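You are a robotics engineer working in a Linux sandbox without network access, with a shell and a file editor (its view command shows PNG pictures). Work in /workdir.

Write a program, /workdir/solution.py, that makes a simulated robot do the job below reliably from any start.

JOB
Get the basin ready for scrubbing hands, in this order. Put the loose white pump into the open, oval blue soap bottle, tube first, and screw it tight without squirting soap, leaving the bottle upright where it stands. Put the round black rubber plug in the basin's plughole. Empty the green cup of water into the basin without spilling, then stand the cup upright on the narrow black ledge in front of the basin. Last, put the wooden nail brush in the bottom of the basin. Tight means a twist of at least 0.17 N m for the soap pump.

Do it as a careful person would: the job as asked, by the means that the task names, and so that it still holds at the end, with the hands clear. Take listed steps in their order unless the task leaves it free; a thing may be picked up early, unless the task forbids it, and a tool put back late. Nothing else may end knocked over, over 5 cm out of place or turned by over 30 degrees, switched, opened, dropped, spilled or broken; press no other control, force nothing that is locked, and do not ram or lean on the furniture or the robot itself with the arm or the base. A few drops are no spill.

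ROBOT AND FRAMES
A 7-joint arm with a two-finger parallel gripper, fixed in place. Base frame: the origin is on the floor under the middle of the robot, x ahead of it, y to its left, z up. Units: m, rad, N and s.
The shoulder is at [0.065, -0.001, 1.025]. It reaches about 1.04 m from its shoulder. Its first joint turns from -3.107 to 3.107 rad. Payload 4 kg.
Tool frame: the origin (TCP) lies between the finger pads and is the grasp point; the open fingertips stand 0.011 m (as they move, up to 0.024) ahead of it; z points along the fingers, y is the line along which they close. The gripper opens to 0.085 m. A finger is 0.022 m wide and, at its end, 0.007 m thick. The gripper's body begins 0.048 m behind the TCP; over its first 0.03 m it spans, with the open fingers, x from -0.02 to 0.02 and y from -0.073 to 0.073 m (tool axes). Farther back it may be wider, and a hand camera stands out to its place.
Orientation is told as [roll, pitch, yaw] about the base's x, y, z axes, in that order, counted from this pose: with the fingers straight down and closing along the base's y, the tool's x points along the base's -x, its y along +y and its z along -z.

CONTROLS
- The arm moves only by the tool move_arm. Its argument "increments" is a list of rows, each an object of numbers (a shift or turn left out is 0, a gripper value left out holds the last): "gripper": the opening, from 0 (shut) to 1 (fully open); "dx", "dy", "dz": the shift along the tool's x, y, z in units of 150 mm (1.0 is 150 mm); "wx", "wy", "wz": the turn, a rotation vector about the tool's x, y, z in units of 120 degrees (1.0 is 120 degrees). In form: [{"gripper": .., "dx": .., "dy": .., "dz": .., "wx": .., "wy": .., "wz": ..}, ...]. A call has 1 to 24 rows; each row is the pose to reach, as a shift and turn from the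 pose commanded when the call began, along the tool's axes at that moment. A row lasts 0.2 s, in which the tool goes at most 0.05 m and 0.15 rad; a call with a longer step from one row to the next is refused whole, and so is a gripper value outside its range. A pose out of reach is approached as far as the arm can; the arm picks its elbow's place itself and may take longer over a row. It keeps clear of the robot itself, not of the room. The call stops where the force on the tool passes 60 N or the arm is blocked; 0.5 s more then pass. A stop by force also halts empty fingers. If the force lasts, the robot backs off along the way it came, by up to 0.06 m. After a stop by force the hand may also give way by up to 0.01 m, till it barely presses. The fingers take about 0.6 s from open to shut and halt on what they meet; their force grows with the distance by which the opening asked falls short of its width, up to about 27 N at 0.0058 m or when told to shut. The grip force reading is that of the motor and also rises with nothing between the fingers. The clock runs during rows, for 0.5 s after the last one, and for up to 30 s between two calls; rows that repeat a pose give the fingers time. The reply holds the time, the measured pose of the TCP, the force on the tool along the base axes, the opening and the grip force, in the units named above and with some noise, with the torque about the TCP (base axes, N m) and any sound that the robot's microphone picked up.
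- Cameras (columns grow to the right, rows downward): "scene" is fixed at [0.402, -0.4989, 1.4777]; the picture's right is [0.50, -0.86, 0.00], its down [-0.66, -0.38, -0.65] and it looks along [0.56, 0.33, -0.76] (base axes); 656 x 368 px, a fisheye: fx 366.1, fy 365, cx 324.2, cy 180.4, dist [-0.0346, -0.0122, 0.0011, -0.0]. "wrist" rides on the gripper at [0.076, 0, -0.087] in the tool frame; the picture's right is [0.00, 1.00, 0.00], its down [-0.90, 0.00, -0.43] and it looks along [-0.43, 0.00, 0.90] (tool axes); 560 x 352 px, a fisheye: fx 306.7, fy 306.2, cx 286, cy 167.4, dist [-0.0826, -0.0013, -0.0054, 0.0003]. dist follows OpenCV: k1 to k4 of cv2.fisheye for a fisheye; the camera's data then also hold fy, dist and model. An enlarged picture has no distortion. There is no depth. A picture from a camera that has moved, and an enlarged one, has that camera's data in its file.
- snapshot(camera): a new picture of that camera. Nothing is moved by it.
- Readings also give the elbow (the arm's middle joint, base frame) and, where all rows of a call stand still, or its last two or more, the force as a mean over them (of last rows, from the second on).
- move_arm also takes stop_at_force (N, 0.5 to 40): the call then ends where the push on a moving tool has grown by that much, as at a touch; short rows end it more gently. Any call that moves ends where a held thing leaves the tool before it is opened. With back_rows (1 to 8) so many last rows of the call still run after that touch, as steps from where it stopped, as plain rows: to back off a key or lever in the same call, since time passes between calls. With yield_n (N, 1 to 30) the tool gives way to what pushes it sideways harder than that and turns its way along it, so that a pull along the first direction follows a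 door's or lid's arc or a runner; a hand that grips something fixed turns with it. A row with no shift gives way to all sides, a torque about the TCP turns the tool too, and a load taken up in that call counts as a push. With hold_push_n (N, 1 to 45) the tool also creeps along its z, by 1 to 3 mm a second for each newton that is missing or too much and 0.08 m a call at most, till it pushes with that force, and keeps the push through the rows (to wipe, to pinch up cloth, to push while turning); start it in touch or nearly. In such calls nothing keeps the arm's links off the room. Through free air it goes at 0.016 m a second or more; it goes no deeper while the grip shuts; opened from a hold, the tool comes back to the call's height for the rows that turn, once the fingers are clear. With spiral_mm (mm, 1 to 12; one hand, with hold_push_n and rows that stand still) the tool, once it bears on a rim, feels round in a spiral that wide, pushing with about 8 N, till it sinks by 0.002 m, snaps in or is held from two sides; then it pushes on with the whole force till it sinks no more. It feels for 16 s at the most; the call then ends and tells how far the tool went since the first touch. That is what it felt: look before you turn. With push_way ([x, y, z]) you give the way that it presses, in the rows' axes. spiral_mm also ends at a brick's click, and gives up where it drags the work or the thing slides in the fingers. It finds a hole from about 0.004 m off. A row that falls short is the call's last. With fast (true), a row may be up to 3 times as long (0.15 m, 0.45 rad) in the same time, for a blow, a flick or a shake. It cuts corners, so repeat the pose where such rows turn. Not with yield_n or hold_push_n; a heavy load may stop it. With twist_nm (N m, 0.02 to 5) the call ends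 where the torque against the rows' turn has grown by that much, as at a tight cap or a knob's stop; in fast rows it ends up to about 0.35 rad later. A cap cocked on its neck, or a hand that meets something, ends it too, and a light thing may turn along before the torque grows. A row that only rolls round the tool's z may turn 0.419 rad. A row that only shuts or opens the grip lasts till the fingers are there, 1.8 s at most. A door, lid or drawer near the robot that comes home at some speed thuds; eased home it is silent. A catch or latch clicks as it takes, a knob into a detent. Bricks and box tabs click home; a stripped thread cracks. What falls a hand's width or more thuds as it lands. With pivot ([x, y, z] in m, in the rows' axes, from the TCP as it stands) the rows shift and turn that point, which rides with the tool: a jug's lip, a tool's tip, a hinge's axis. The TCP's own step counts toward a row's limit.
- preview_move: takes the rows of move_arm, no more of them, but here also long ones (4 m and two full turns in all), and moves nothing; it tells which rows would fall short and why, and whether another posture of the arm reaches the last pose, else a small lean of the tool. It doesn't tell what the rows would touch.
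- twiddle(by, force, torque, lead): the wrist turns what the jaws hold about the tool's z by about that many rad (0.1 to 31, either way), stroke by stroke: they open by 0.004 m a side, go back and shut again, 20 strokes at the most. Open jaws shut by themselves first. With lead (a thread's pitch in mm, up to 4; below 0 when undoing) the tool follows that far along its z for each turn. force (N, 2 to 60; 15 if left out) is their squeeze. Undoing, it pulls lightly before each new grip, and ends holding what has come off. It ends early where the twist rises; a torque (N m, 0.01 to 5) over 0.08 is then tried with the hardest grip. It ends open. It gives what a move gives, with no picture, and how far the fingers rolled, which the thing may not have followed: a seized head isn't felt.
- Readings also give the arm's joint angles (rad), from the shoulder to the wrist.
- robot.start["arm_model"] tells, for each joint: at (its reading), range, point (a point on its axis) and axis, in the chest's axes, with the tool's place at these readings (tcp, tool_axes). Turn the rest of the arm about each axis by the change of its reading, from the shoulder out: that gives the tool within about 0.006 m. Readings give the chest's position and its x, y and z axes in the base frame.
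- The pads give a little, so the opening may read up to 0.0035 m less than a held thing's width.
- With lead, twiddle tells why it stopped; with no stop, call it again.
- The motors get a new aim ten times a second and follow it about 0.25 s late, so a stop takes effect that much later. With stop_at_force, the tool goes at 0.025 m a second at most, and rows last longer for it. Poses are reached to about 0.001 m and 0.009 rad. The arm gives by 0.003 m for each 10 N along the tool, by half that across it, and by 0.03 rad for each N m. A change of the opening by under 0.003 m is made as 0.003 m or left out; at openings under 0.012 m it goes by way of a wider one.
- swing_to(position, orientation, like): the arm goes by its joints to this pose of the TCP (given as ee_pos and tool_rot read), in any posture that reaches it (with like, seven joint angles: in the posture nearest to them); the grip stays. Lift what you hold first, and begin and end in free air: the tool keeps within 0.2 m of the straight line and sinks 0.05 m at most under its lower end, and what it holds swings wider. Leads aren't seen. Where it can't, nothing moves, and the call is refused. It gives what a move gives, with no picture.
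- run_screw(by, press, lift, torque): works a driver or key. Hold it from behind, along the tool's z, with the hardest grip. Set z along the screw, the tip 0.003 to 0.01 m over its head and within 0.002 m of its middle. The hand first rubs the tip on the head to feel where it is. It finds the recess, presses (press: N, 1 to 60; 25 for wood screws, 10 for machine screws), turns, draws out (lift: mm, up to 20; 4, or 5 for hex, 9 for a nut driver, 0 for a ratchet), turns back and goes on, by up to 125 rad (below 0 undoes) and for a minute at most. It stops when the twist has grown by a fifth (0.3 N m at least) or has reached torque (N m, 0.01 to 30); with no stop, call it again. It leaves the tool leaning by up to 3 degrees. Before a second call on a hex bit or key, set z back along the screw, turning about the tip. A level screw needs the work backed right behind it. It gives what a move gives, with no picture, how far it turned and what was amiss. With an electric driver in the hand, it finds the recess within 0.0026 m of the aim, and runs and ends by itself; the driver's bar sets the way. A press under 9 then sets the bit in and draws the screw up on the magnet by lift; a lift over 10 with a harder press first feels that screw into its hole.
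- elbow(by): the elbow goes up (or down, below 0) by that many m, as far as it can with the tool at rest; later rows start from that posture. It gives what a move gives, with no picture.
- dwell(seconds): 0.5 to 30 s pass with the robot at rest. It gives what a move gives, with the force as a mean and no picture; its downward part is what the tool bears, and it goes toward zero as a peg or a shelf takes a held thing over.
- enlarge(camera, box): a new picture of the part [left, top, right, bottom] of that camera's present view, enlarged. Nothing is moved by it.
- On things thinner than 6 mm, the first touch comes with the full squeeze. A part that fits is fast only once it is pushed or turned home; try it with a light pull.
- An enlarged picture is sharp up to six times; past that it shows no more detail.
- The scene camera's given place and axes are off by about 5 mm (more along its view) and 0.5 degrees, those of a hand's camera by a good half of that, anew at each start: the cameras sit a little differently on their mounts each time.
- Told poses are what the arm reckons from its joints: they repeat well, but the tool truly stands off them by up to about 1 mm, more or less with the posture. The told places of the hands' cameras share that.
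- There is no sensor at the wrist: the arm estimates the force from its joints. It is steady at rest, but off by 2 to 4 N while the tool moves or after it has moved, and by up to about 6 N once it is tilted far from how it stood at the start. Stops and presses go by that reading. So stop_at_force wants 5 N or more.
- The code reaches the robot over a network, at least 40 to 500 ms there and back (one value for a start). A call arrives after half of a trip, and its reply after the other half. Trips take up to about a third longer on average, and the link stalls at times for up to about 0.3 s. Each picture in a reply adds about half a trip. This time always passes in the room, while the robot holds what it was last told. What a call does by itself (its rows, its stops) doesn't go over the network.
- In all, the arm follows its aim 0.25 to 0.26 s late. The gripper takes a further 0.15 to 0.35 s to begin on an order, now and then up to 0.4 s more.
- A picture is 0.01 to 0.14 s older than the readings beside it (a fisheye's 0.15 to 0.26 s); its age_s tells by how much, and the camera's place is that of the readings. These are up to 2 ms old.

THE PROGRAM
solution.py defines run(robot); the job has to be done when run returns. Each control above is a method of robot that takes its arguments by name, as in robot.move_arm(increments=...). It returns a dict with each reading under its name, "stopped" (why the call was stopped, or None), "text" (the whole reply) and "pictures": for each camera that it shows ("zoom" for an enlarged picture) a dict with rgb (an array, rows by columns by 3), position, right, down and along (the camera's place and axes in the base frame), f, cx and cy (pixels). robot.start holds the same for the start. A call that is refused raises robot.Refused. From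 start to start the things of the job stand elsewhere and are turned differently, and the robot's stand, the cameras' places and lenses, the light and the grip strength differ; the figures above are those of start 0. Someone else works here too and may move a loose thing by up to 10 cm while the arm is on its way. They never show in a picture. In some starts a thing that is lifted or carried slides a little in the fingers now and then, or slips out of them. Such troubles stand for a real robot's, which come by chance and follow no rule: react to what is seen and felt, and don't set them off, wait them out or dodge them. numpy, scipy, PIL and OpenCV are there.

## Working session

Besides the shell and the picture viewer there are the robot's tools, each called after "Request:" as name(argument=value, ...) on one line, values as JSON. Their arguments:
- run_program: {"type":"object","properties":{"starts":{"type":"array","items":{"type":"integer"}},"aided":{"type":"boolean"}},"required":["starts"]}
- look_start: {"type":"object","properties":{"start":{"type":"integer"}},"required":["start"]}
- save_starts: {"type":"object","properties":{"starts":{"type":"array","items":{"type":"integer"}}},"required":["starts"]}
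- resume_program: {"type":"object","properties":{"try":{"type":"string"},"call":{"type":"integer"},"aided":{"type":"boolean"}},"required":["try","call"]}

Start 0 reads:
t: 0.0
ee_pos: [0.1461, 0.3468, 1.1228]
tool_rot: [0.0, 0.0, 0.0]
wrist_force: [0.0, 0.0, 0.0]
moment: [0.0, 0.0, 0.0]
gripper_width: 0.0851
gripper_force: 0.1
joint angles: [1.318, 0.103, -0.007, 1.503, 0.0, 1.536, 1.817]
elbow: [0.076, 0.0401, 1.4428]
chest position: [-0.0, -0.0, 1.0249]
chest axes: [[1.0, 0.0, 0.0], [0.0, 1.0, 0.0], [0.0, 0.0, 1.0]]
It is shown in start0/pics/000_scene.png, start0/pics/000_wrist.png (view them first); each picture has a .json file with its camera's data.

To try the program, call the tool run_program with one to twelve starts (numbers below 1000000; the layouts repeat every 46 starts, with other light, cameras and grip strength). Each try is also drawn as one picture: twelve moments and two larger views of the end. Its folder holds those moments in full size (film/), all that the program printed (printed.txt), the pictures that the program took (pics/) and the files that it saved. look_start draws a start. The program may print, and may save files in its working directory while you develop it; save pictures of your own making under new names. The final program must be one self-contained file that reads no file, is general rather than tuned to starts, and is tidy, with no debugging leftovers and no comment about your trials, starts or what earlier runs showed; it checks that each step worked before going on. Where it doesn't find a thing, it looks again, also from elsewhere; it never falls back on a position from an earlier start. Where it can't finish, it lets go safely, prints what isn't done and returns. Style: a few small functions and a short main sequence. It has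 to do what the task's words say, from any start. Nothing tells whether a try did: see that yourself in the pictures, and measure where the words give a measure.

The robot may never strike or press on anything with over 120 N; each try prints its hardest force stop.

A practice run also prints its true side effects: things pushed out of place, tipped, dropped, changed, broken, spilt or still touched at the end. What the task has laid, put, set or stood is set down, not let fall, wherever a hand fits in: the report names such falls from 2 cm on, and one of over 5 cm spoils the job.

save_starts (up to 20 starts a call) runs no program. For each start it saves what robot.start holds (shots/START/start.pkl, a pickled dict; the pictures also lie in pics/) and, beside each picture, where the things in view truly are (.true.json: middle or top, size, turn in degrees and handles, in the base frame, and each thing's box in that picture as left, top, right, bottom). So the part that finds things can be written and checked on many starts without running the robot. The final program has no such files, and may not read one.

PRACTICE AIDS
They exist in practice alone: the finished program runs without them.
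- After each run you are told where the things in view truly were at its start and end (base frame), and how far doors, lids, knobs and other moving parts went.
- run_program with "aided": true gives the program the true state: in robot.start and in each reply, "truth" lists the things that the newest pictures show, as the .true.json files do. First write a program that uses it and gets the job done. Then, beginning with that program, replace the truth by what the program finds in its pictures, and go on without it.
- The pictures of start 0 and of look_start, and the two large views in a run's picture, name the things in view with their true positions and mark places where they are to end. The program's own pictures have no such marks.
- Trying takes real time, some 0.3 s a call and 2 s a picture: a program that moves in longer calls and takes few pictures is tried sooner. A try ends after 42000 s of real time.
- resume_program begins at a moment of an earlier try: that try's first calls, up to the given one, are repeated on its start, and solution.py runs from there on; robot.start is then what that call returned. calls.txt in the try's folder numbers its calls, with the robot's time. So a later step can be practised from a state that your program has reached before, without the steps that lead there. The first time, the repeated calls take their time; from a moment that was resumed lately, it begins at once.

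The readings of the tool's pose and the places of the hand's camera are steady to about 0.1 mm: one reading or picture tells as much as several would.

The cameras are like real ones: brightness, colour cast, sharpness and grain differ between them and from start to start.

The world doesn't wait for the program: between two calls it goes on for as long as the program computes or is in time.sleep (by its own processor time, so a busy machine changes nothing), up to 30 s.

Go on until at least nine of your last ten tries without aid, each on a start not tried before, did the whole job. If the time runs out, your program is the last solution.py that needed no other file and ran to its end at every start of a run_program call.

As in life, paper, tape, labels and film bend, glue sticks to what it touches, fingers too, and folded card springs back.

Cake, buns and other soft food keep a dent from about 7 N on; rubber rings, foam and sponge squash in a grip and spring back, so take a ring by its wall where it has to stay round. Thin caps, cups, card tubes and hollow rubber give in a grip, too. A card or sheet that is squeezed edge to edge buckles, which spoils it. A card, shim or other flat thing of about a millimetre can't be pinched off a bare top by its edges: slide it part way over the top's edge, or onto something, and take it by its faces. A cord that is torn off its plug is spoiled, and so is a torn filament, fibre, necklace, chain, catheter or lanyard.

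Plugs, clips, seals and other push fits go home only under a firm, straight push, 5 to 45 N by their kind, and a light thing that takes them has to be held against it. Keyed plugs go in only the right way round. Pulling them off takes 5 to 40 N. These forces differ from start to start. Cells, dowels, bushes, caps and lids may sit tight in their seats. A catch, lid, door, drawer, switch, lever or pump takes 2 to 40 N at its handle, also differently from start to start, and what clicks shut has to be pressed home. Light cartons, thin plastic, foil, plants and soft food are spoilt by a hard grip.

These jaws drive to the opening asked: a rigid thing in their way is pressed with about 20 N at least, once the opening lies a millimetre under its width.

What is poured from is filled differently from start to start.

```bash
cd /workdir; ls -laR . | head -50; cat start0/pics/*.json; nproc; free -g; python3 -c "import cv2, scipy, numpy; print(cv2.__version__, scipy.__version__, numpy.__version__)"; pip list 2>/dev/null
```

```text
.:
total 16
drwxr-xr-x  4 agent agent 4096 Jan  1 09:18 .
drwxr-xr-x 22 root  root  4096 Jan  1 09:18 ..
drwxr-xr-x  2 agent agent 4096 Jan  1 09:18 pics
drwxr-xr-x  3 agent agent 4096 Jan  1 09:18 start0

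./pics:
total 8
drwxr-xr-x 2 agent agent 4096 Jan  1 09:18 .
drwxr-xr-x 4 agent agent 4096 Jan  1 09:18 ..

./start0:
total 12
drwxr-xr-x 3 agent agent 4096 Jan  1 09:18 .
drwxr-xr-x 4 agent agent 4096 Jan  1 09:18 ..
drwxr-xr-x 2 agent agent 4096 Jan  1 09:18 pics

./start0/pics:
total 632
drwxr-xr-x 2 agent agent   4096 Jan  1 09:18 .
drwxr-xr-x 3 agent agent   4096 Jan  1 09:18 ..
-rw-r--r-- 1 agent agent    273 Jan  1  1970 000_scene.json
-rw-r--r-- 1 agent agent 360798 Jan  1  1970 000_scene.png
-rw-r--r-- 1 agent agent    273 Jan  1  1970 000_wrist.json
-rw-r--r-- 1 agent agent 264204 Jan  1  1970 000_wrist.png
{"position": [0.402, -0.4989, 1.4777], "right": [0.5028, -0.8644, 0.0], "down": [-0.6575, -0.3825, -0.6492], "along": [0.5611, 0.3264, -0.7607], "f": 366.1, "cx": 324.2, "cy": 180.4, "fy": 365.0, "dist": [-0.0346, -0.0122, 0.0011, -0.0], "model": "fisheye", "age_s": 0.187}{"position": [0.0704, 0.3471, 1.2104], "right": [0.0002, 1.0, 0.0013], "down": [0.9027, -0.0008, 0.4303], "along": [0.4303, 0.0011, -0.9027], "f": 306.7, "cx": 286.0, "cy": 167.4, "fy": 306.2, "dist": [-0.0826, -0.0013, -0.0054, 0.0003], "model": "fisheye", "age_s": 0.215}2
               total        used        free      shared  buff/cache   available
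Mem:               3           0           3           0           0           3
Swap:              0           0           0
4.12.0 1.16.1 2.3.5
```

View /workdir/start0/pics/000_scene.png

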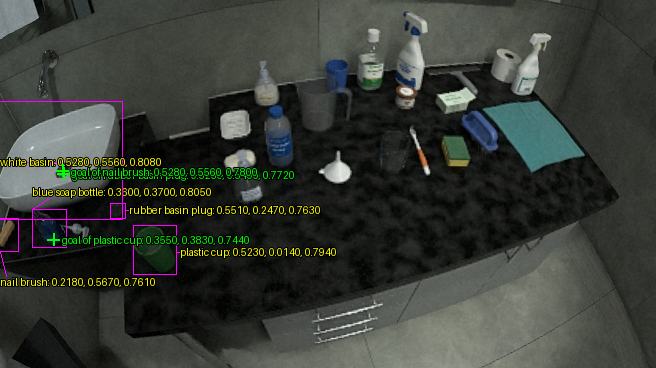

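View /workdir/start0/pics/000_wrist.png

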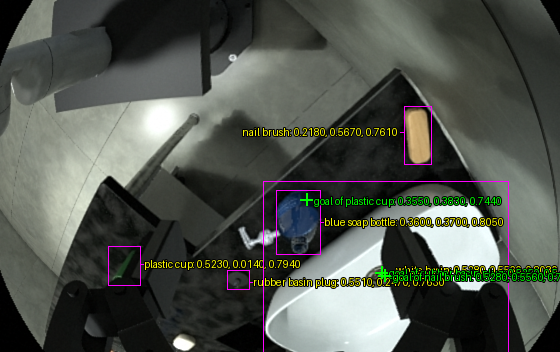

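Request:
save_starts(starts=[0,1,2,3,4,5,6,7,8,9,10,11,12,13,14,15,16,17,18,19])

```text
shots/0: start.pkl, pics/000_scene.true.json, pics/000_wrist.true.json
shots/1: start.pkl, pics/000_scene.true.json, pics/000_wrist.true.json
shots/2: start.pkl, pics/000_scene.true.json, pics/000_wrist.true.json
shots/3: start.pkl, pics/000_scene.true.json, pics/000_wrist.true.json
shots/4: start.pkl, pics/000_scene.true.json, pics/000_wrist.true.json
shots/5: start.pkl, pics/000_scene.true.json, pics/000_wrist.true.json
shots/6: start.pkl, pics/000_scene.true.json, pics/000_wrist.true.json
shots/7: start.pkl, pics/000_scene.true.json, pics/000_wrist.true.json
shots/8: start.pkl, pics/000_scene.true.json, pics/000_wrist.true.json
shots/9: start.pkl, pics/000_scene.true.json, pics/000_wrist.true.json
shots/10: start.pkl, pics/000_scene.true.json, pics/000_wrist.true.json
shots/11: start.pkl, pics/000_scene.true.json, pics/000_wrist.true.json
shots/12: start.pkl, pics/000_scene.true.json, pics/000_wrist.true.json
shots/13: start.pkl, pics/000_scene.true.json, pics/000_wrist.true.json
shots/14: start.pkl, pics/000_scene.true.json, pics/000_wrist.true.json
shots/15: start.pkl, pics/000_scene.true.json, pics/000_wrist.true.json
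shots/16: start.pkl, pics/000_scene.true.json, pics/000_wrist.true.json
shots/17: start.pkl, pics/000_scene.true.json, pics/000_wrist.true.json
shots/18: start.pkl, pics/000_scene.true.json, pics/000_wrist.true.json
shots/19: start.pkl, pics/000_scene.true.json, pics/000_wrist.true.json
```

Request:
look_start(start=1)

```text
t: 0.0
ee_pos: [0.4003, 0.1506, 1.1228]
tool_rot: [0.0, 0.0, 0.002]
wrist_force: [0.0, 0.0, 0.0]
moment: [0.0, 0.0, 0.0]
gripper_width: 0.0853
gripper_force: 0.1
joint angles: [-0.346, 0.253, -0.995, 1.438, 0.211, 1.562, 2.506]
elbow: [0.1512, -0.0421, 1.434]
chest position: [0.0001, 0.0002, 1.0247]
chest axes: [[1.0, 0.0, 0.0], [0.0, 1.0, 0.0], [0.0, 0.0, 1.0]]
pictures: runs/002_start1/pics/000_scene.png, runs/002_start1/pics/000_wrist.png
```

```bash
cd /workdir; ls -R shots/0; cat shots/0/pics/*.true.json; echo; python3 -c "
import pickle
d=pickle.load(open('shots/0/start.pkl','rb'))
for k,v in d.items():
    if k=='pictures':
        for c,p in v.items(): print(c,{a:(b if a!='rgb' else b.shape) for a,b in p.items()})
    else: print(k,':',v)
"
```

```text
shots/0:
pics
start.pkl

shots/0/pics:
000_scene.json
000_scene.png
000_scene.true.json
000_wrist.json
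000_wrist.png
000_wrist.true.json
{"time_s": 0.0, "things": [{"name": "blue soap bottle", "centre": [0.36, 0.37, 0.805], "size": [0.082, 0.058, 0.122], "yaw": -51.0, "tilt": 0, "foot_top_z": [0.744, 0.866], "box": [32, 209, 66, 247]}, {"name": "rubber basin plug", "centre": [0.551, 0.247, 0.763], "size": [0.047, 0.047, 0.038], "yaw": 133.0, "tilt": 0, "foot_top_z": [0.744, 0.782], "box": [110, 203, 125, 218]}, {"name": "plughole", "top": [0.525, 0.549, 0.772], "size": [0.052, 0.052], "yaw": -45.0}, {"name": "plastic cup", "centre": [0.523, 0.014, 0.794], "size": [0.074, 0.072, 0.1], "yaw": -149.0, "tilt": 0, "foot_top_z": [0.744, 0.844], "box": [133, 225, 176, 274]}, {"name": "white basin", "centre": [0.528, 0.556, 0.808], "size": [0.474, 0.35, 0.129], "yaw": -45.0, "tilt": 0, "foot_top_z": [0.744, 0.873], "box": [-3, 101, 122, 219]}, {"name": "basin ledge", "top": [0.355, 0.383, 0.744], "size": [0.5, 0.11], "yaw": -45.0}, {"name": "nail brush", "centre": [0.218, 0.567, 0.761], "size": [0.095, 0.036, 0.034], "yaw": 16.0, "tilt": 0, "foot_top_z": [0.744, 0.778], "box": [-6, 218, 18, 251]}, {"name": "basin", "top": [0.528, 0.556, 0.78], "size": [0.24, 0.16], "yaw": -45.0}]}{"time_s": 0.0, "things": [{"name": "blue soap bottle", "centre": [0.36, 0.37, 0.805], "size": [0.082, 0.058, 0.122], "yaw": -51.0, "tilt": 0, "foot_top_z": [0.744, 0.866], "box": [276, 190, 320, 254]}, {"name": "rubber basin plug", "centre": [0.551, 0.247, 0.763], "size": [0.047, 0.047, 0.038], "yaw": 133.0, "tilt": 0, "foot_top_z": [0.744, 0.782], "box": [227, 270, 249, 289]}, {"name": "plughole", "top": [0.525, 0.549, 0.772], "size": [0.052, 0.052], "yaw": -45.0}, {"name": "plastic cup", "centre": [0.523, 0.014, 0.794], "size": [0.074, 0.072, 0.1], "yaw": -149.0, "tilt": 0, "foot_top_z": [0.744, 0.844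], "box": [108, 246, 140, 285]}, {"name": "white basin", "centre": [0.528, 0.556, 0.808], "size": [0.474, 0.35, 0.129], "yaw": -45.0, "tilt": 0, "foot_top_z": [0.744, 0.873], "box": [263, 181, 508, 367]}, {"name": "basin ledge", "top": [0.355, 0.383, 0.744], "size": [0.5, 0.11], "yaw": -45.0}, {"name": "nail brush", "centre": [0.218, 0.567, 0.761], "size": [0.095, 0.036, 0.034], "yaw": 16.0, "tilt": 0, "foot_top_z": [0.744, 0.778], "box": [404, 106, 431, 164]}, {"name": "basin", "top": [0.528, 0.556, 0.78], "size": [0.24, 0.16], "yaw": -45.0}]}
stopped : None
text : t: 0.0
ee_pos: [0.1461, 0.3468, 1.1228]
tool_rot: [0.0, 0.0, 0.0]
wrist_force: [0.0, 0.0, 0.0]
moment: [0.0, 0.0, 0.0]
gripper_width: 0.0851
gripper_force: 0.1
joint angles: [1.318, 0.103, -0.007, 1.503, 0.0, 1.536, 1.817]
elbow: [0.076, 0.0401, 1.4428]
chest position: [-0.0, -0.0, 1.0249]
chest axes: [[1.0, 0.0, 0.0], [0.0, 1.0, 0.0], [0.0, 0.0, 1.0]]
t : 0.0
ee_pos : [0.1461, 0.3468, 1.1228]
tool_rot : [0.0, 0.0, 0.0]
wrist_force : [0.0, 0.0, 0.0]
moment : [0.0, 0.0, 0.0]
gripper_width : 0.0851
gripper_force : 0.1
joint angles : [1.318, 0.103, -0.007, 1.503, 0.0, 1.536, 1.817]
elbow : [0.076, 0.0401, 1.4428]
chest position : [-0.0, -0.0, 1.0249]
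chest axes : [[1.0, 0.0, 0.0], [0.0, 1.0, 0.0], [0.0, 0.0, 1.0]]
scene {'position': array([ 0.402 , -0.4989,  1.4777]), 'right': array([ 0.5028, -0.8644,  0.    ]), 'down': array([-0.6575, -0.3825, -0.6492]), 'along': array([ 0.5611,  0.3264, -0.7607]), 'f': 366.1, 'cx': 324.2, 'cy': 180.4, 'fy': 365.0, 'dist': array([-0.0346, -0.0122,  0.0011, -0.    ]), 'model': 'fisheye', 'age_s': 0.187, 'rgb': (368, 656, 3)}
wrist {'position': array([0.0704, 0.3471, 1.2104]), 'right': array([2.0e-04, 1.0e+00, 1.3e-03]), 'down': array([ 9.027e-01, -8.000e-04,  4.303e-01]), 'along': array([ 0.4303,  0.0011, -0.9027]), 'f': 306.7, 'cx': 286.0, 'cy': 167.4, 'fy': 306.2, 'dist': array([-0.0826, -0.0013, -0.0054,  0.0003]), 'model': 'fisheye', 'age_s': 0.215, 'rgb': (352, 560, 3)}
arm_model : {'at': [1.31842, 0.1028, -0.00663, 1.5029, 0.00052, 1.53624, 1.81671], 'range': [[-3.05433, 3.05433], [-2.19911, 2.19911], [-3.05433, 3.05433], [0.03491, 2.53073], [-3.05433, 3.05433], [-2.04204, 2.04204], [-3.05433, 3.05433]], 'point': [[0.06, 0.0, -0.1284], [0.0652, -0.0013, 0.0], [0.0768, 0.018, 0.2093], [0.076, 0.0404, 0.4185], [0.1205, 0.244, 0.4113], [0.146, 0.3467, 0.4076], [0.1458, 0.3467, 0.2402]], 'axis': [[0.0, 0.0, 1.0], [-0.9683, 0.2497, 0.0], [-0.0256, -0.0993, -0.9947], [-0.97, 0.2433, 0.0007], [-0.2431, -0.9694, 0.0348], [-0.97, 0.2433, 0.0001], [0.0002, 0.0002, 1.0]], 'slides': [False, False, False, False, False, False, False], 'tcp': [0.1458, 0.3467, 0.0981], 'tool_axes': [[-1.0, -0.0001, 0.0002], [-0.0001, 1.0, -0.0002], [-0.0002, -0.0002, -1.0]]}
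```

Request:
save_starts(starts=[20,21,22,23,24,25,26,27,28,29,30,31,32,33,34,35,36,37,38,39])

```text
shots/20: start.pkl, pics/000_scene.true.json, pics/000_wrist.true.json
shots/21: start.pkl, pics/000_scene.true.json, pics/000_wrist.true.json
shots/22: start.pkl, pics/000_scene.true.json, pics/000_wrist.true.json
shots/23: start.pkl, pics/000_scene.true.json, pics/000_wrist.true.json
shots/24: start.pkl, pics/000_scene.true.json, pics/000_wrist.true.json
shots/25: start.pkl, pics/000_scene.true.json, pics/000_wrist.true.json
shots/26: start.pkl, pics/000_scene.true.json, pics/000_wrist.true.json
shots/27: start.pkl, pics/000_scene.true.json, pics/000_wrist.true.json
shots/28: start.pkl, pics/000_scene.true.json, pics/000_wrist.true.json
shots/29: start.pkl, pics/000_scene.true.json, pics/000_wrist.true.json
shots/30: start.pkl, pics/000_scene.true.json, pics/000_wrist.true.json
shots/31: start.pkl, pics/000_scene.true.json, pics/000_wrist.true.json
shots/32: start.pkl, pics/000_scene.true.json, pics/000_wrist.true.json
shots/33: start.pkl, pics/000_scene.true.json, pics/000_wrist.true.json
shots/34: start.pkl, pics/000_scene.true.json, pics/000_wrist.true.json
shots/35: start.pkl, pics/000_scene.true.json, pics/000_wrist.true.json
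shots/36: start.pkl, pics/000_scene.true.json, pics/000_wrist.true.json
shots/37: start.pkl, pics/000_scene.true.json, pics/000_wrist.true.json
shots/38: start.pkl, pics/000_scene.true.json, pics/000_wrist.true.json
shots/39: start.pkl, pics/000_scene.true.json, pics/000_wrist.true.json
```

View /workdir/runs/002_start1/pics/000_scene.png

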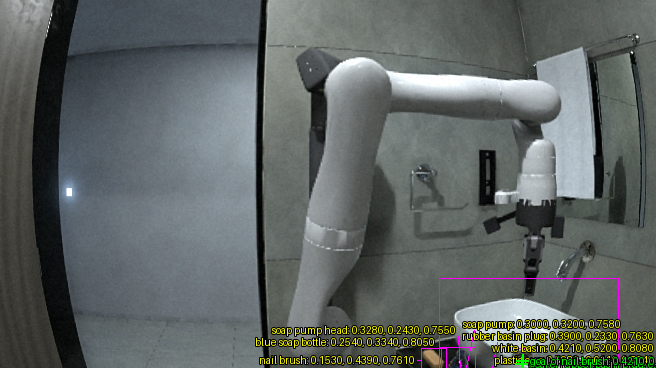

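View /workdir/runs/002_start1/pics/000_wrist.png

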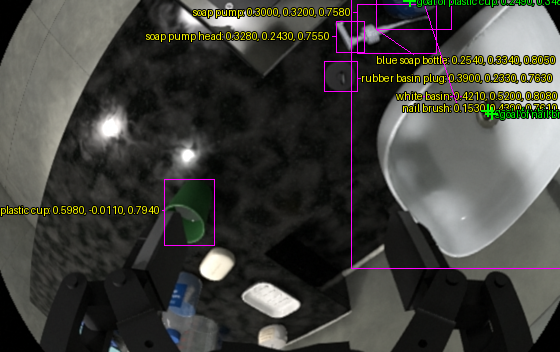

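Request:
save_starts(starts=[40,41,42,43,44,45,46,47])

```text
shots/40: start.pkl, pics/000_scene.true.json, pics/000_wrist.true.json
shots/41: start.pkl, pics/000_scene.true.json, pics/000_wrist.true.json
shots/42: start.pkl, pics/000_scene.true.json, pics/000_wrist.true.json
shots/43: start.pkl, pics/000_scene.true.json, pics/000_wrist.true.json
shots/44: start.pkl, pics/000_scene.true.json, pics/000_wrist.true.json
shots/45: start.pkl, pics/000_scene.true.json, pics/000_wrist.true.json
shots/46: start.pkl, pics/000_scene.true.json, pics/000_wrist.true.json
shots/47: start.pkl, pics/000_scene.true.json, pics/000_wrist.true.json
```

```bash
cd /workdir; mkdir -p dev; cat > dev/tab.py <<'E'
import pickle,json,numpy as np,os
np.set_printoptions(precision=3,suppress=True,linewidth=200)
def truth(s):
    T={}
    for c in('scene','wrist'):
        for t in json.load(open(f'/workdir/shots/{s}/pics/000_{c}.true.json'))['things']: T[t['name']]=t
    return T
if __name__=='__main__':
  names=set()
  for s in range(48):
    if not os.path.exists(f'shots/{s}'): continue
    d=pickle.load(open(f'shots/{s}/start.pkl','rb'))
    T=truth(s); names|=set(T)
    def f(n):
        if n not in T: return '-'
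        t=T[n]; p=t.get('centre',t.get('top'))
        return '%.3f,%.3f,%.3f/%d'%(*p,t['yaw'])
    print(s,'ee',np.array(d['ee_pos']),'basin',f('white basin'),'bot',f('blue soap bottle'),'pump',f('soap pump'),'plug',f('rubber basin plug'),'cup',f('plastic cup'),'brush',f('nail brush'))
  print(names)
E
python3 dev/tab.py; cat shots/1/pics/000_wrist.true.json
```

```text
0 ee [0.146 0.347 1.123] basin 0.528,0.556,0.808/-45 bot 0.360,0.370,0.805/-51 pump - plug 0.551,0.247,0.763/133 cup 0.523,0.014,0.794/-149 brush 0.218,0.567,0.761/16
1 ee [0.4   0.151 1.123] basin 0.421,0.520,0.808/-45 bot 0.254,0.334,0.805/-51 pump 0.300,0.320,0.758/26 plug 0.390,0.233,0.763/-177 cup 0.598,-0.011,0.794/35 brush 0.153,0.439,0.761/-49
2 ee [ 0.248 -0.284  1.123] basin 0.556,-0.457,0.808/-135 bot 0.370,-0.289,0.805/-141 pump 0.356,-0.335,0.758/-64 plug 0.296,-0.461,0.763/56 cup 0.002,-0.360,0.794/-120 brush 0.541,-0.179,0.761/97
3 ee [0.376 0.016 1.123] basin 0.527,0.556,0.808/-45 bot 0.360,0.370,0.805/-51 pump - plug 0.478,0.219,0.763/-129 cup 0.655,0.060,0.794/67 brush 0.238,0.452,0.761/116
4 ee [0.431 0.162 1.183] basin 0.492,0.591,0.808/-45 bot 0.324,0.405,0.805/-51 pump - plug 0.497,0.277,0.763/145 cup 0.608,0.328,0.794/-93 brush 0.239,0.482,0.761/-160
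5 ee [0.126 0.355 1.171] basin 0.492,0.521,0.808/-45 bot 0.324,0.335,0.805/-51 pump - plug 0.452,0.209,0.763/6 cup 0.638,0.048,0.794/-146 brush 0.223,0.422,0.761/151
6 ee [0.302 0.224 1.225] basin 0.457,0.627,0.808/-45 bot 0.289,0.441,0.805/-51 pump - plug 0.401,0.296,0.763/-152 cup 0.554,0.321,0.794/95 brush 0.232,0.516,0.761/-150
7 ee [0.359 0.113 1.185] basin 0.666,0.070,0.808/-90 bot 0.416,0.057,0.805/-96 pump - plug 0.445,-0.155,0.763/58 cup 0.287,-0.342,0.794/73 brush 0.458,0.297,0.761/-138
8 ee [0.253 0.278 1.185] basin 0.421,0.591,0.808/-45 bot 0.254,0.405,0.805/-51 pump 0.299,0.391,0.758/26 plug 0.382,0.256,0.763/143 cup 0.436,0.115,0.794/-37 brush 0.170,0.499,0.761/-34
9 ee [0.243 0.353 1.123] basin 0.457,0.556,0.808/-45 bot 0.289,0.370,0.805/-51 pump 0.335,0.356,0.758/26 plug 0.416,0.209,0.763/-164 cup 0.560,0.135,0.794/143 brush 0.155,0.562,0.761/58
10 ee [0.299 0.229 1.226] basin 0.457,0.556,0.808/-45 bot 0.289,0.370,0.805/-51 pump - plug 0.436,0.265,0.763/87 cup 0.521,-0.016,0.794/-26 brush 0.143,0.564,0.761/118
11 ee [0.25  0.282 1.156] basin 0.457,0.485,0.808/-45 bot 0.289,0.299,0.805/-51 pump 0.335,0.285,0.758/26 plug 0.454,0.208,0.763/68 cup 0.510,-0.051,0.794/67 brush 0.130,0.446,0.761/84
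12 ee [0.157 0.342 1.194] basin 0.457,0.556,0.808/-45 bot 0.289,0.370,0.805/-51 pump - plug 0.384,0.235,0.763/-152 cup 0.423,0.079,0.794/-152 brush 0.136,0.523,0.761/107
13 ee [0.359 0.112 1.213] basin 0.421,0.521,0.808/-45 bot 0.254,0.335,0.805/-51 pump - plug 0.377,0.221,0.763/24 cup 0.629,0.100,0.794/86 brush 0.126,0.537,0.761/124
14 ee [0.499 0.144 1.123] basin 0.421,0.521,0.808/-45 bot 0.254,0.335,0.805/-51 pump 0.299,0.320,0.758/26 plug 0.462,0.210,0.763/-19 cup 0.633,0.060,0.794/19 brush 0.129,0.547,0.761/-72
15 ee [0.336 0.169 1.123] basin 0.421,0.521,0.808/-45 bot 0.254,0.335,0.805/-51 pump 0.299,0.320,0.758/26 plug 0.364,0.224,0.763/-77 cup 0.321,-0.003,0.794/-51 brush 0.177,0.427,0.761/-146
16 ee [0.155 0.343 1.123] basin 0.528,0.556,0.808/-45 bot 0.360,0.370,0.805/-51 pump - plug 0.464,0.245,0.763/143 cup 0.581,-0.065,0.794/120 brush 0.269,0.510,0.761/-78
17 ee [0.266 0.266 1.147] basin 0.457,0.485,0.808/-45 bot 0.289,0.299,0.805/-51 pump 0.335,0.285,0.758/26 plug 0.446,0.206,0.763/83 cup 0.490,0.053,0.794/69 brush 0.199,0.418,0.761/-66
18 ee [0.119 0.357 1.185] basin 0.421,0.591,0.808/-45 bot 0.254,0.405,0.805/-51 pump - plug 0.421,0.336,0.763/-178 cup 0.586,0.154,0.794/-85 brush 0.084,0.583,0.761/-112
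19 ee [0.398 0.231 1.123] basin 0.492,0.591,0.808/-45 bot 0.325,0.405,0.805/-51 pump 0.370,0.391,0.758/26 plug 0.421,0.282,0.763/-137 cup 0.612,0.156,0.794/29 brush 0.205,0.477,0.761/149
20 ee [ 0.377 -0.01   1.189] basin 0.520,-0.421,0.808/-135 bot 0.334,-0.254,0.805/-141 pump - plug 0.179,-0.385,0.763/-29 cup 0.063,-0.395,0.794/-149 brush 0.501,-0.120,0.761/-57
21 ee [0.017 0.376 1.168] basin 0.457,0.556,0.808/-45 bot 0.289,0.370,0.805/-51 pump - plug 0.410,0.232,0.763/-138 cup 0.486,0.004,0.794/104 brush 0.177,0.529,0.761/-73
22 ee [ 0.481 -0.129  1.129] basin 0.492,0.520,0.808/-45 bot 0.325,0.334,0.805/-51 pump - plug 0.420,0.204,0.763/173 cup 0.698,0.030,0.794/-36 brush 0.170,0.476,0.761/85
23 ee [0.264 0.268 1.123] basin 0.421,0.591,0.808/-45 bot 0.254,0.405,0.805/-51 pump 0.299,0.391,0.758/26 plug 0.378,0.275,0.763/-169 cup 0.361,0.118,0.794/133 brush 0.115,0.574,0.761/157
24 ee [0.374 0.268 1.182] basin 0.492,0.591,0.808/-45 bot 0.324,0.405,0.805/-51 pump 0.370,0.391,0.758/26 plug 0.491,0.336,0.763/-148 cup 0.705,0.202,0.794/143 brush 0.194,0.503,0.761/166
25 ee [0.361 0.108 1.167] basin 0.421,0.591,0.808/-45 bot 0.254,0.405,0.805/-51 pump - plug 0.409,0.212,0.763/25 cup 0.566,0.083,0.794/161 brush 0.207,0.477,0.761/-146
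26 ee [0.078 0.367 1.171] basin 0.457,0.556,0.808/-45 bot 0.289,0.370,0.805/-51 pump - plug 0.424,0.284,0.763/81 cup 0.370,0.038,0.794/80 brush 0.227,0.470,0.761/49
27 ee [0.168 0.336 1.152] basin 0.492,0.591,0.808/-45 bot 0.324,0.405,0.805/-51 pump - plug 0.455,0.234,0.763/-11 cup 0.537,-0.041,0.794/161 brush 0.248,0.487,0.761/142
28 ee [0.076 0.368 1.148] basin 0.421,0.521,0.808/-45 bot 0.254,0.335,0.805/-51 pump - plug 0.366,0.197,0.763/-16 cup 0.561,0.126,0.794/15 brush 0.170,0.432,0.761/107
29 ee [0.241 0.289 1.167] basin 0.492,0.591,0.808/-45 bot 0.324,0.405,0.805/-51 pump 0.370,0.391,0.758/26 plug 0.499,0.289,0.763/141 cup 0.736,0.144,0.794/-141 brush 0.195,0.591,0.761/51
30 ee [0.231 0.297 1.165] basin 0.457,0.556,0.808/-45 bot 0.289,0.370,0.805/-51 pump 0.335,0.356,0.758/26 plug 0.443,0.280,0.763/-34 cup 0.666,0.198,0.794/-57 brush 0.215,0.448,0.761/108
31 ee [0.236 0.293 1.175] basin 0.457,0.556,0.808/-45 bot 0.289,0.370,0.805/-51 pump 0.335,0.356,0.758/26 plug 0.445,0.261,0.763/162 cup 0.363,-0.008,0.794/43 brush 0.154,0.585,0.761/58
32 ee [0.089 0.365 1.188] basin 0.492,0.521,0.808/-45 bot 0.324,0.335,0.805/-51 pump - plug 0.503,0.175,0.763/122 cup 0.581,0.032,0.794/172 brush 0.186,0.451,0.761/-36
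33 ee [-0.052  0.373  1.124] basin 0.386,0.556,0.808/-45 bot 0.218,0.370,0.805/-51 pump - plug 0.385,0.207,0.763/-138 cup 0.436,0.050,0.794/91 brush 0.085,0.495,0.761/-176
34 ee [0.209 0.312 1.166] basin 0.421,0.591,0.808/-45 bot 0.254,0.405,0.805/-51 pump 0.300,0.391,0.758/26 plug 0.442,0.267,0.763/111 cup 0.636,0.071,0.794/141 brush 0.124,0.585,0.761/177
35 ee [0.306 0.304 1.123] basin 0.492,0.521,0.808/-45 bot 0.324,0.335,0.805/-51 pump 0.370,0.321,0.758/26 plug 0.475,0.246,0.763/140 cup 0.684,-0.012,0.794/78 brush 0.236,0.485,0.761/-156
36 ee [0.072 0.369 1.123] basin 0.421,0.521,0.808/-45 bot 0.254,0.335,0.805/-51 pump 0.299,0.320,0.758/26 plug 0.378,0.181,0.763/159 cup 0.410,0.006,0.794/26 brush 0.149,0.428,0.761/117
37 ee [0.239 0.291 1.213] basin 0.386,0.556,0.808/-45 bot 0.218,0.370,0.805/-51 pump - plug 0.361,0.197,0.763/99 cup 0.569,0.118,0.794/6 brush 0.054,0.525,0.761/77
38 ee [0.377 0.015 1.123] basin 0.457,0.556,0.808/-45 bot 0.289,0.370,0.805/-51 pump - plug 0.423,0.246,0.763/78 cup 0.490,0.123,0.794/55 brush 0.206,0.425,0.761/-131
39 ee [0.063 0.371 1.123] basin 0.527,0.556,0.808/-45 bot 0.360,0.370,0.805/-51 pump - plug 0.517,0.266,0.763/40 cup 0.496,-0.025,0.794/46 brush 0.227,0.542,0.761/-79
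40 ee [0.056 0.372 1.123] basin 0.457,0.556,0.808/-45 bot 0.289,0.370,0.805/-51 pump - plug 0.481,0.234,0.763/-17 cup 0.422,0.091,0.794/-55 brush 0.202,0.521,0.761/-61
41 ee [0.173 0.394 1.123] basin 0.421,0.591,0.808/-45 bot 0.254,0.405,0.805/-51 pump 0.299,0.391,0.758/26 plug 0.431,0.290,0.763/-73 cup 0.534,-0.057,0.794/-149 brush 0.144,0.580,0.761/-70
42 ee [0.266 0.267 1.177] basin 0.421,0.591,0.808/-45 bot 0.254,0.405,0.805/-51 pump 0.299,0.391,0.758/26 plug 0.435,0.252,0.763/-111 cup 0.612,0.091,0.794/162 brush 0.191,0.507,0.761/-102
43 ee [0.281 0.25  1.213] basin 0.421,0.520,0.808/-45 bot 0.254,0.334,0.805/-51 pump - plug 0.403,0.167,0.763/-134 cup 0.434,-0.085,0.794/138 brush 0.108,0.457,0.761/31
44 ee [0.376 0.007 1.212] basin 0.527,0.627,0.808/-45 bot 0.360,0.441,0.805/-51 pump - plug 0.479,0.340,0.763/-46 cup 0.643,0.063,0.794/88 brush 0.235,0.644,0.761/163
45 ee [0.106 0.361 1.123] basin 0.492,0.521,0.808/-45 bot 0.324,0.335,0.805/-51 pump - plug 0.492,0.242,0.763/-137 cup 0.600,-0.094,0.794/-95 brush 0.271,0.457,0.761/-69
46 ee [0.249 0.282 1.123] basin 0.527,0.556,0.808/-45 bot 0.360,0.370,0.805/-51 pump 0.405,0.356,0.758/26 plug 0.551,0.247,0.763/133 cup 0.523,0.014,0.794/-149 brush 0.218,0.567,0.761/16
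47 ee [0.25  0.343 1.123] basin 0.421,0.520,0.808/-45 bot 0.254,0.334,0.805/-51 pump 0.300,0.320,0.758/26 plug 0.390,0.233,0.763/-177 cup 0.598,-0.011,0.794/35 brush 0.153,0.439,0.761/-49
{'white basin', 'rubber basin plug', 'spare pump head', 'blue soap bottle', 'plastic cup', 'basin', 'soap pump head', 'tap knob', 'basin ledge', 'plughole', 'spare pump', 'clear spare bottle', 'nail brush', 'soap pump'}
{"time_s": 0.0, "things": [{"name": "blue soap bottle", "centre": [0.254, 0.334, 0.805], "size": [0.082, 0.058, 0.122], "yaw": -51.0, "tilt": 0, "foot_top_z": [0.744, 0.866], "box": [376, -30, 451, 29]}, {"name": "rubber basin plug", "centre": [0.39, 0.233, 0.763], "size": [0.047, 0.047, 0.038], "yaw": -177.0, "tilt": 0, "foot_top_z": [0.744, 0.782], "box": [324, 61, 357, 91]}, {"name": "plughole", "top": [0.419, 0.514, 0.772], "size": [0.052, 0.052], "yaw": -45.0}, {"name": "plastic cup", "centre": [0.598, -0.011, 0.794], "size": [0.074, 0.072, 0.1], "yaw": 35.0, "tilt": 0, "foot_top_z": [0.744, 0.844], "box": [164, 179, 214, 245]}, {"name": "white basin", "centre": [0.421, 0.52, 0.808], "size": [0.474, 0.35, 0.129], "yaw": -45.0, "tilt": 0, "foot_top_z": [0.744, 0.873], "box": [351, -76, 583, 268]}, {"name": "basin ledge", "top": [0.249, 0.348, 0.744], "size": [0.5, 0.11], "yaw": -45.0}, {"name": "nail brush", "centre": [0.153, 0.439, 0.761], "size": [0.095, 0.036, 0.034], "yaw": -49.0, "tilt": 0, "foot_top_z": [0.744, 0.778], "box": [421, -69, 491, -5]}, {"name": "basin", "top": [0.421, 0.52, 0.78], "size": [0.24, 0.16], "yaw": -45.0}, {"name": "soap pump head", "centre": [0.328, 0.243, 0.755], "handles": [[0.339, 0.241, 0.758]], "moves": "slides", "axis": [-0.44, 0.9, 0.0], "now": -0.0, "shut_open": [0.0, 0.011], "box": [336, 21, 364, 52]}, {"name": "soap pump", "centre":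 [0.3, 0.32, 0.758], "size": [0.029, 0.029, 0.124], "yaw": 26.0, "tilt": 90, "foot_top_z": [0.74, 0.775], "box": [357, 4, 436, 53]}]}
```

```bash
cd /workdir; cat > dev/tab2.py <<'E'
from tab import *
import cv2
for s in range(48):
    d=pickle.load(open(f'shots/{s}/start.pkl','rb'))
    T=truth(s)
    b=T['white basin']; a=np.radians(b['yaw']); R=np.array([[np.cos(a),-np.sin(a)],[np.sin(a),np.cos(a)]]); c=np.array(b['centre'][:2])
    def f(n):
        if n not in T: return '      -      '
        t=T[n]; p=np.array(t.get('centre',t.get('top'))[:2]); q=R.T@(p-c)
        return '%6.3f,%6.3f'%tuple(q)
    sc=d['pictures']['scene']; w=d['pictures']['wrist']
    print(s,'robot',R.T@-c,'plug',f('rubber basin plug'),'cup',f('plastic cup'),'brush',f('nail brush'),'scene',sc['position'],sc['along'],sc['rgb'].shape,w['rgb'].shape,w['f'],w.get('model'))
    for n in ('spare pump head','spare pump','clear spare bottle','tap knob'):
        if n in T: print('    ',T[n],f(n))
T=truth(1)
b=T['white basin']; a=np.radians(b['yaw']); R=np.array([[np.cos(a),-np.sin(a)],[np.sin(a),np.cos(a)]]); c=np.array(b['centre'][:2])
for n in T: print(n,f(n))
for cam in('scene','wrist'):
  for k in range(3):
    ims=[cv2.resize(cv2.imread(f'shots/{s}/pics/000_{cam}.png'),(480,290),interpolation=cv2.INTER_AREA) for s in range(16*k,16*k+16)]
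    for s,i in zip(range(16*k,16*k+16),ims): cv2.putText(i,str(s),(5,20),0,.7,(0,255,255),2)
    cv2.imwrite(f'dev/m_{cam}{k}.png',np.vstack([np.hstack(ims[r*4:r*4+4]) for r in range(4)]))
E
PYTHONPATH=dev python3 dev/tab2.py
```

```text
Traceback (most recent call last):
  File "/workdir/dev/tab2.py", line 2, in <module>
    import cv2
ModuleNotFoundError: No module named 'cv2'
```

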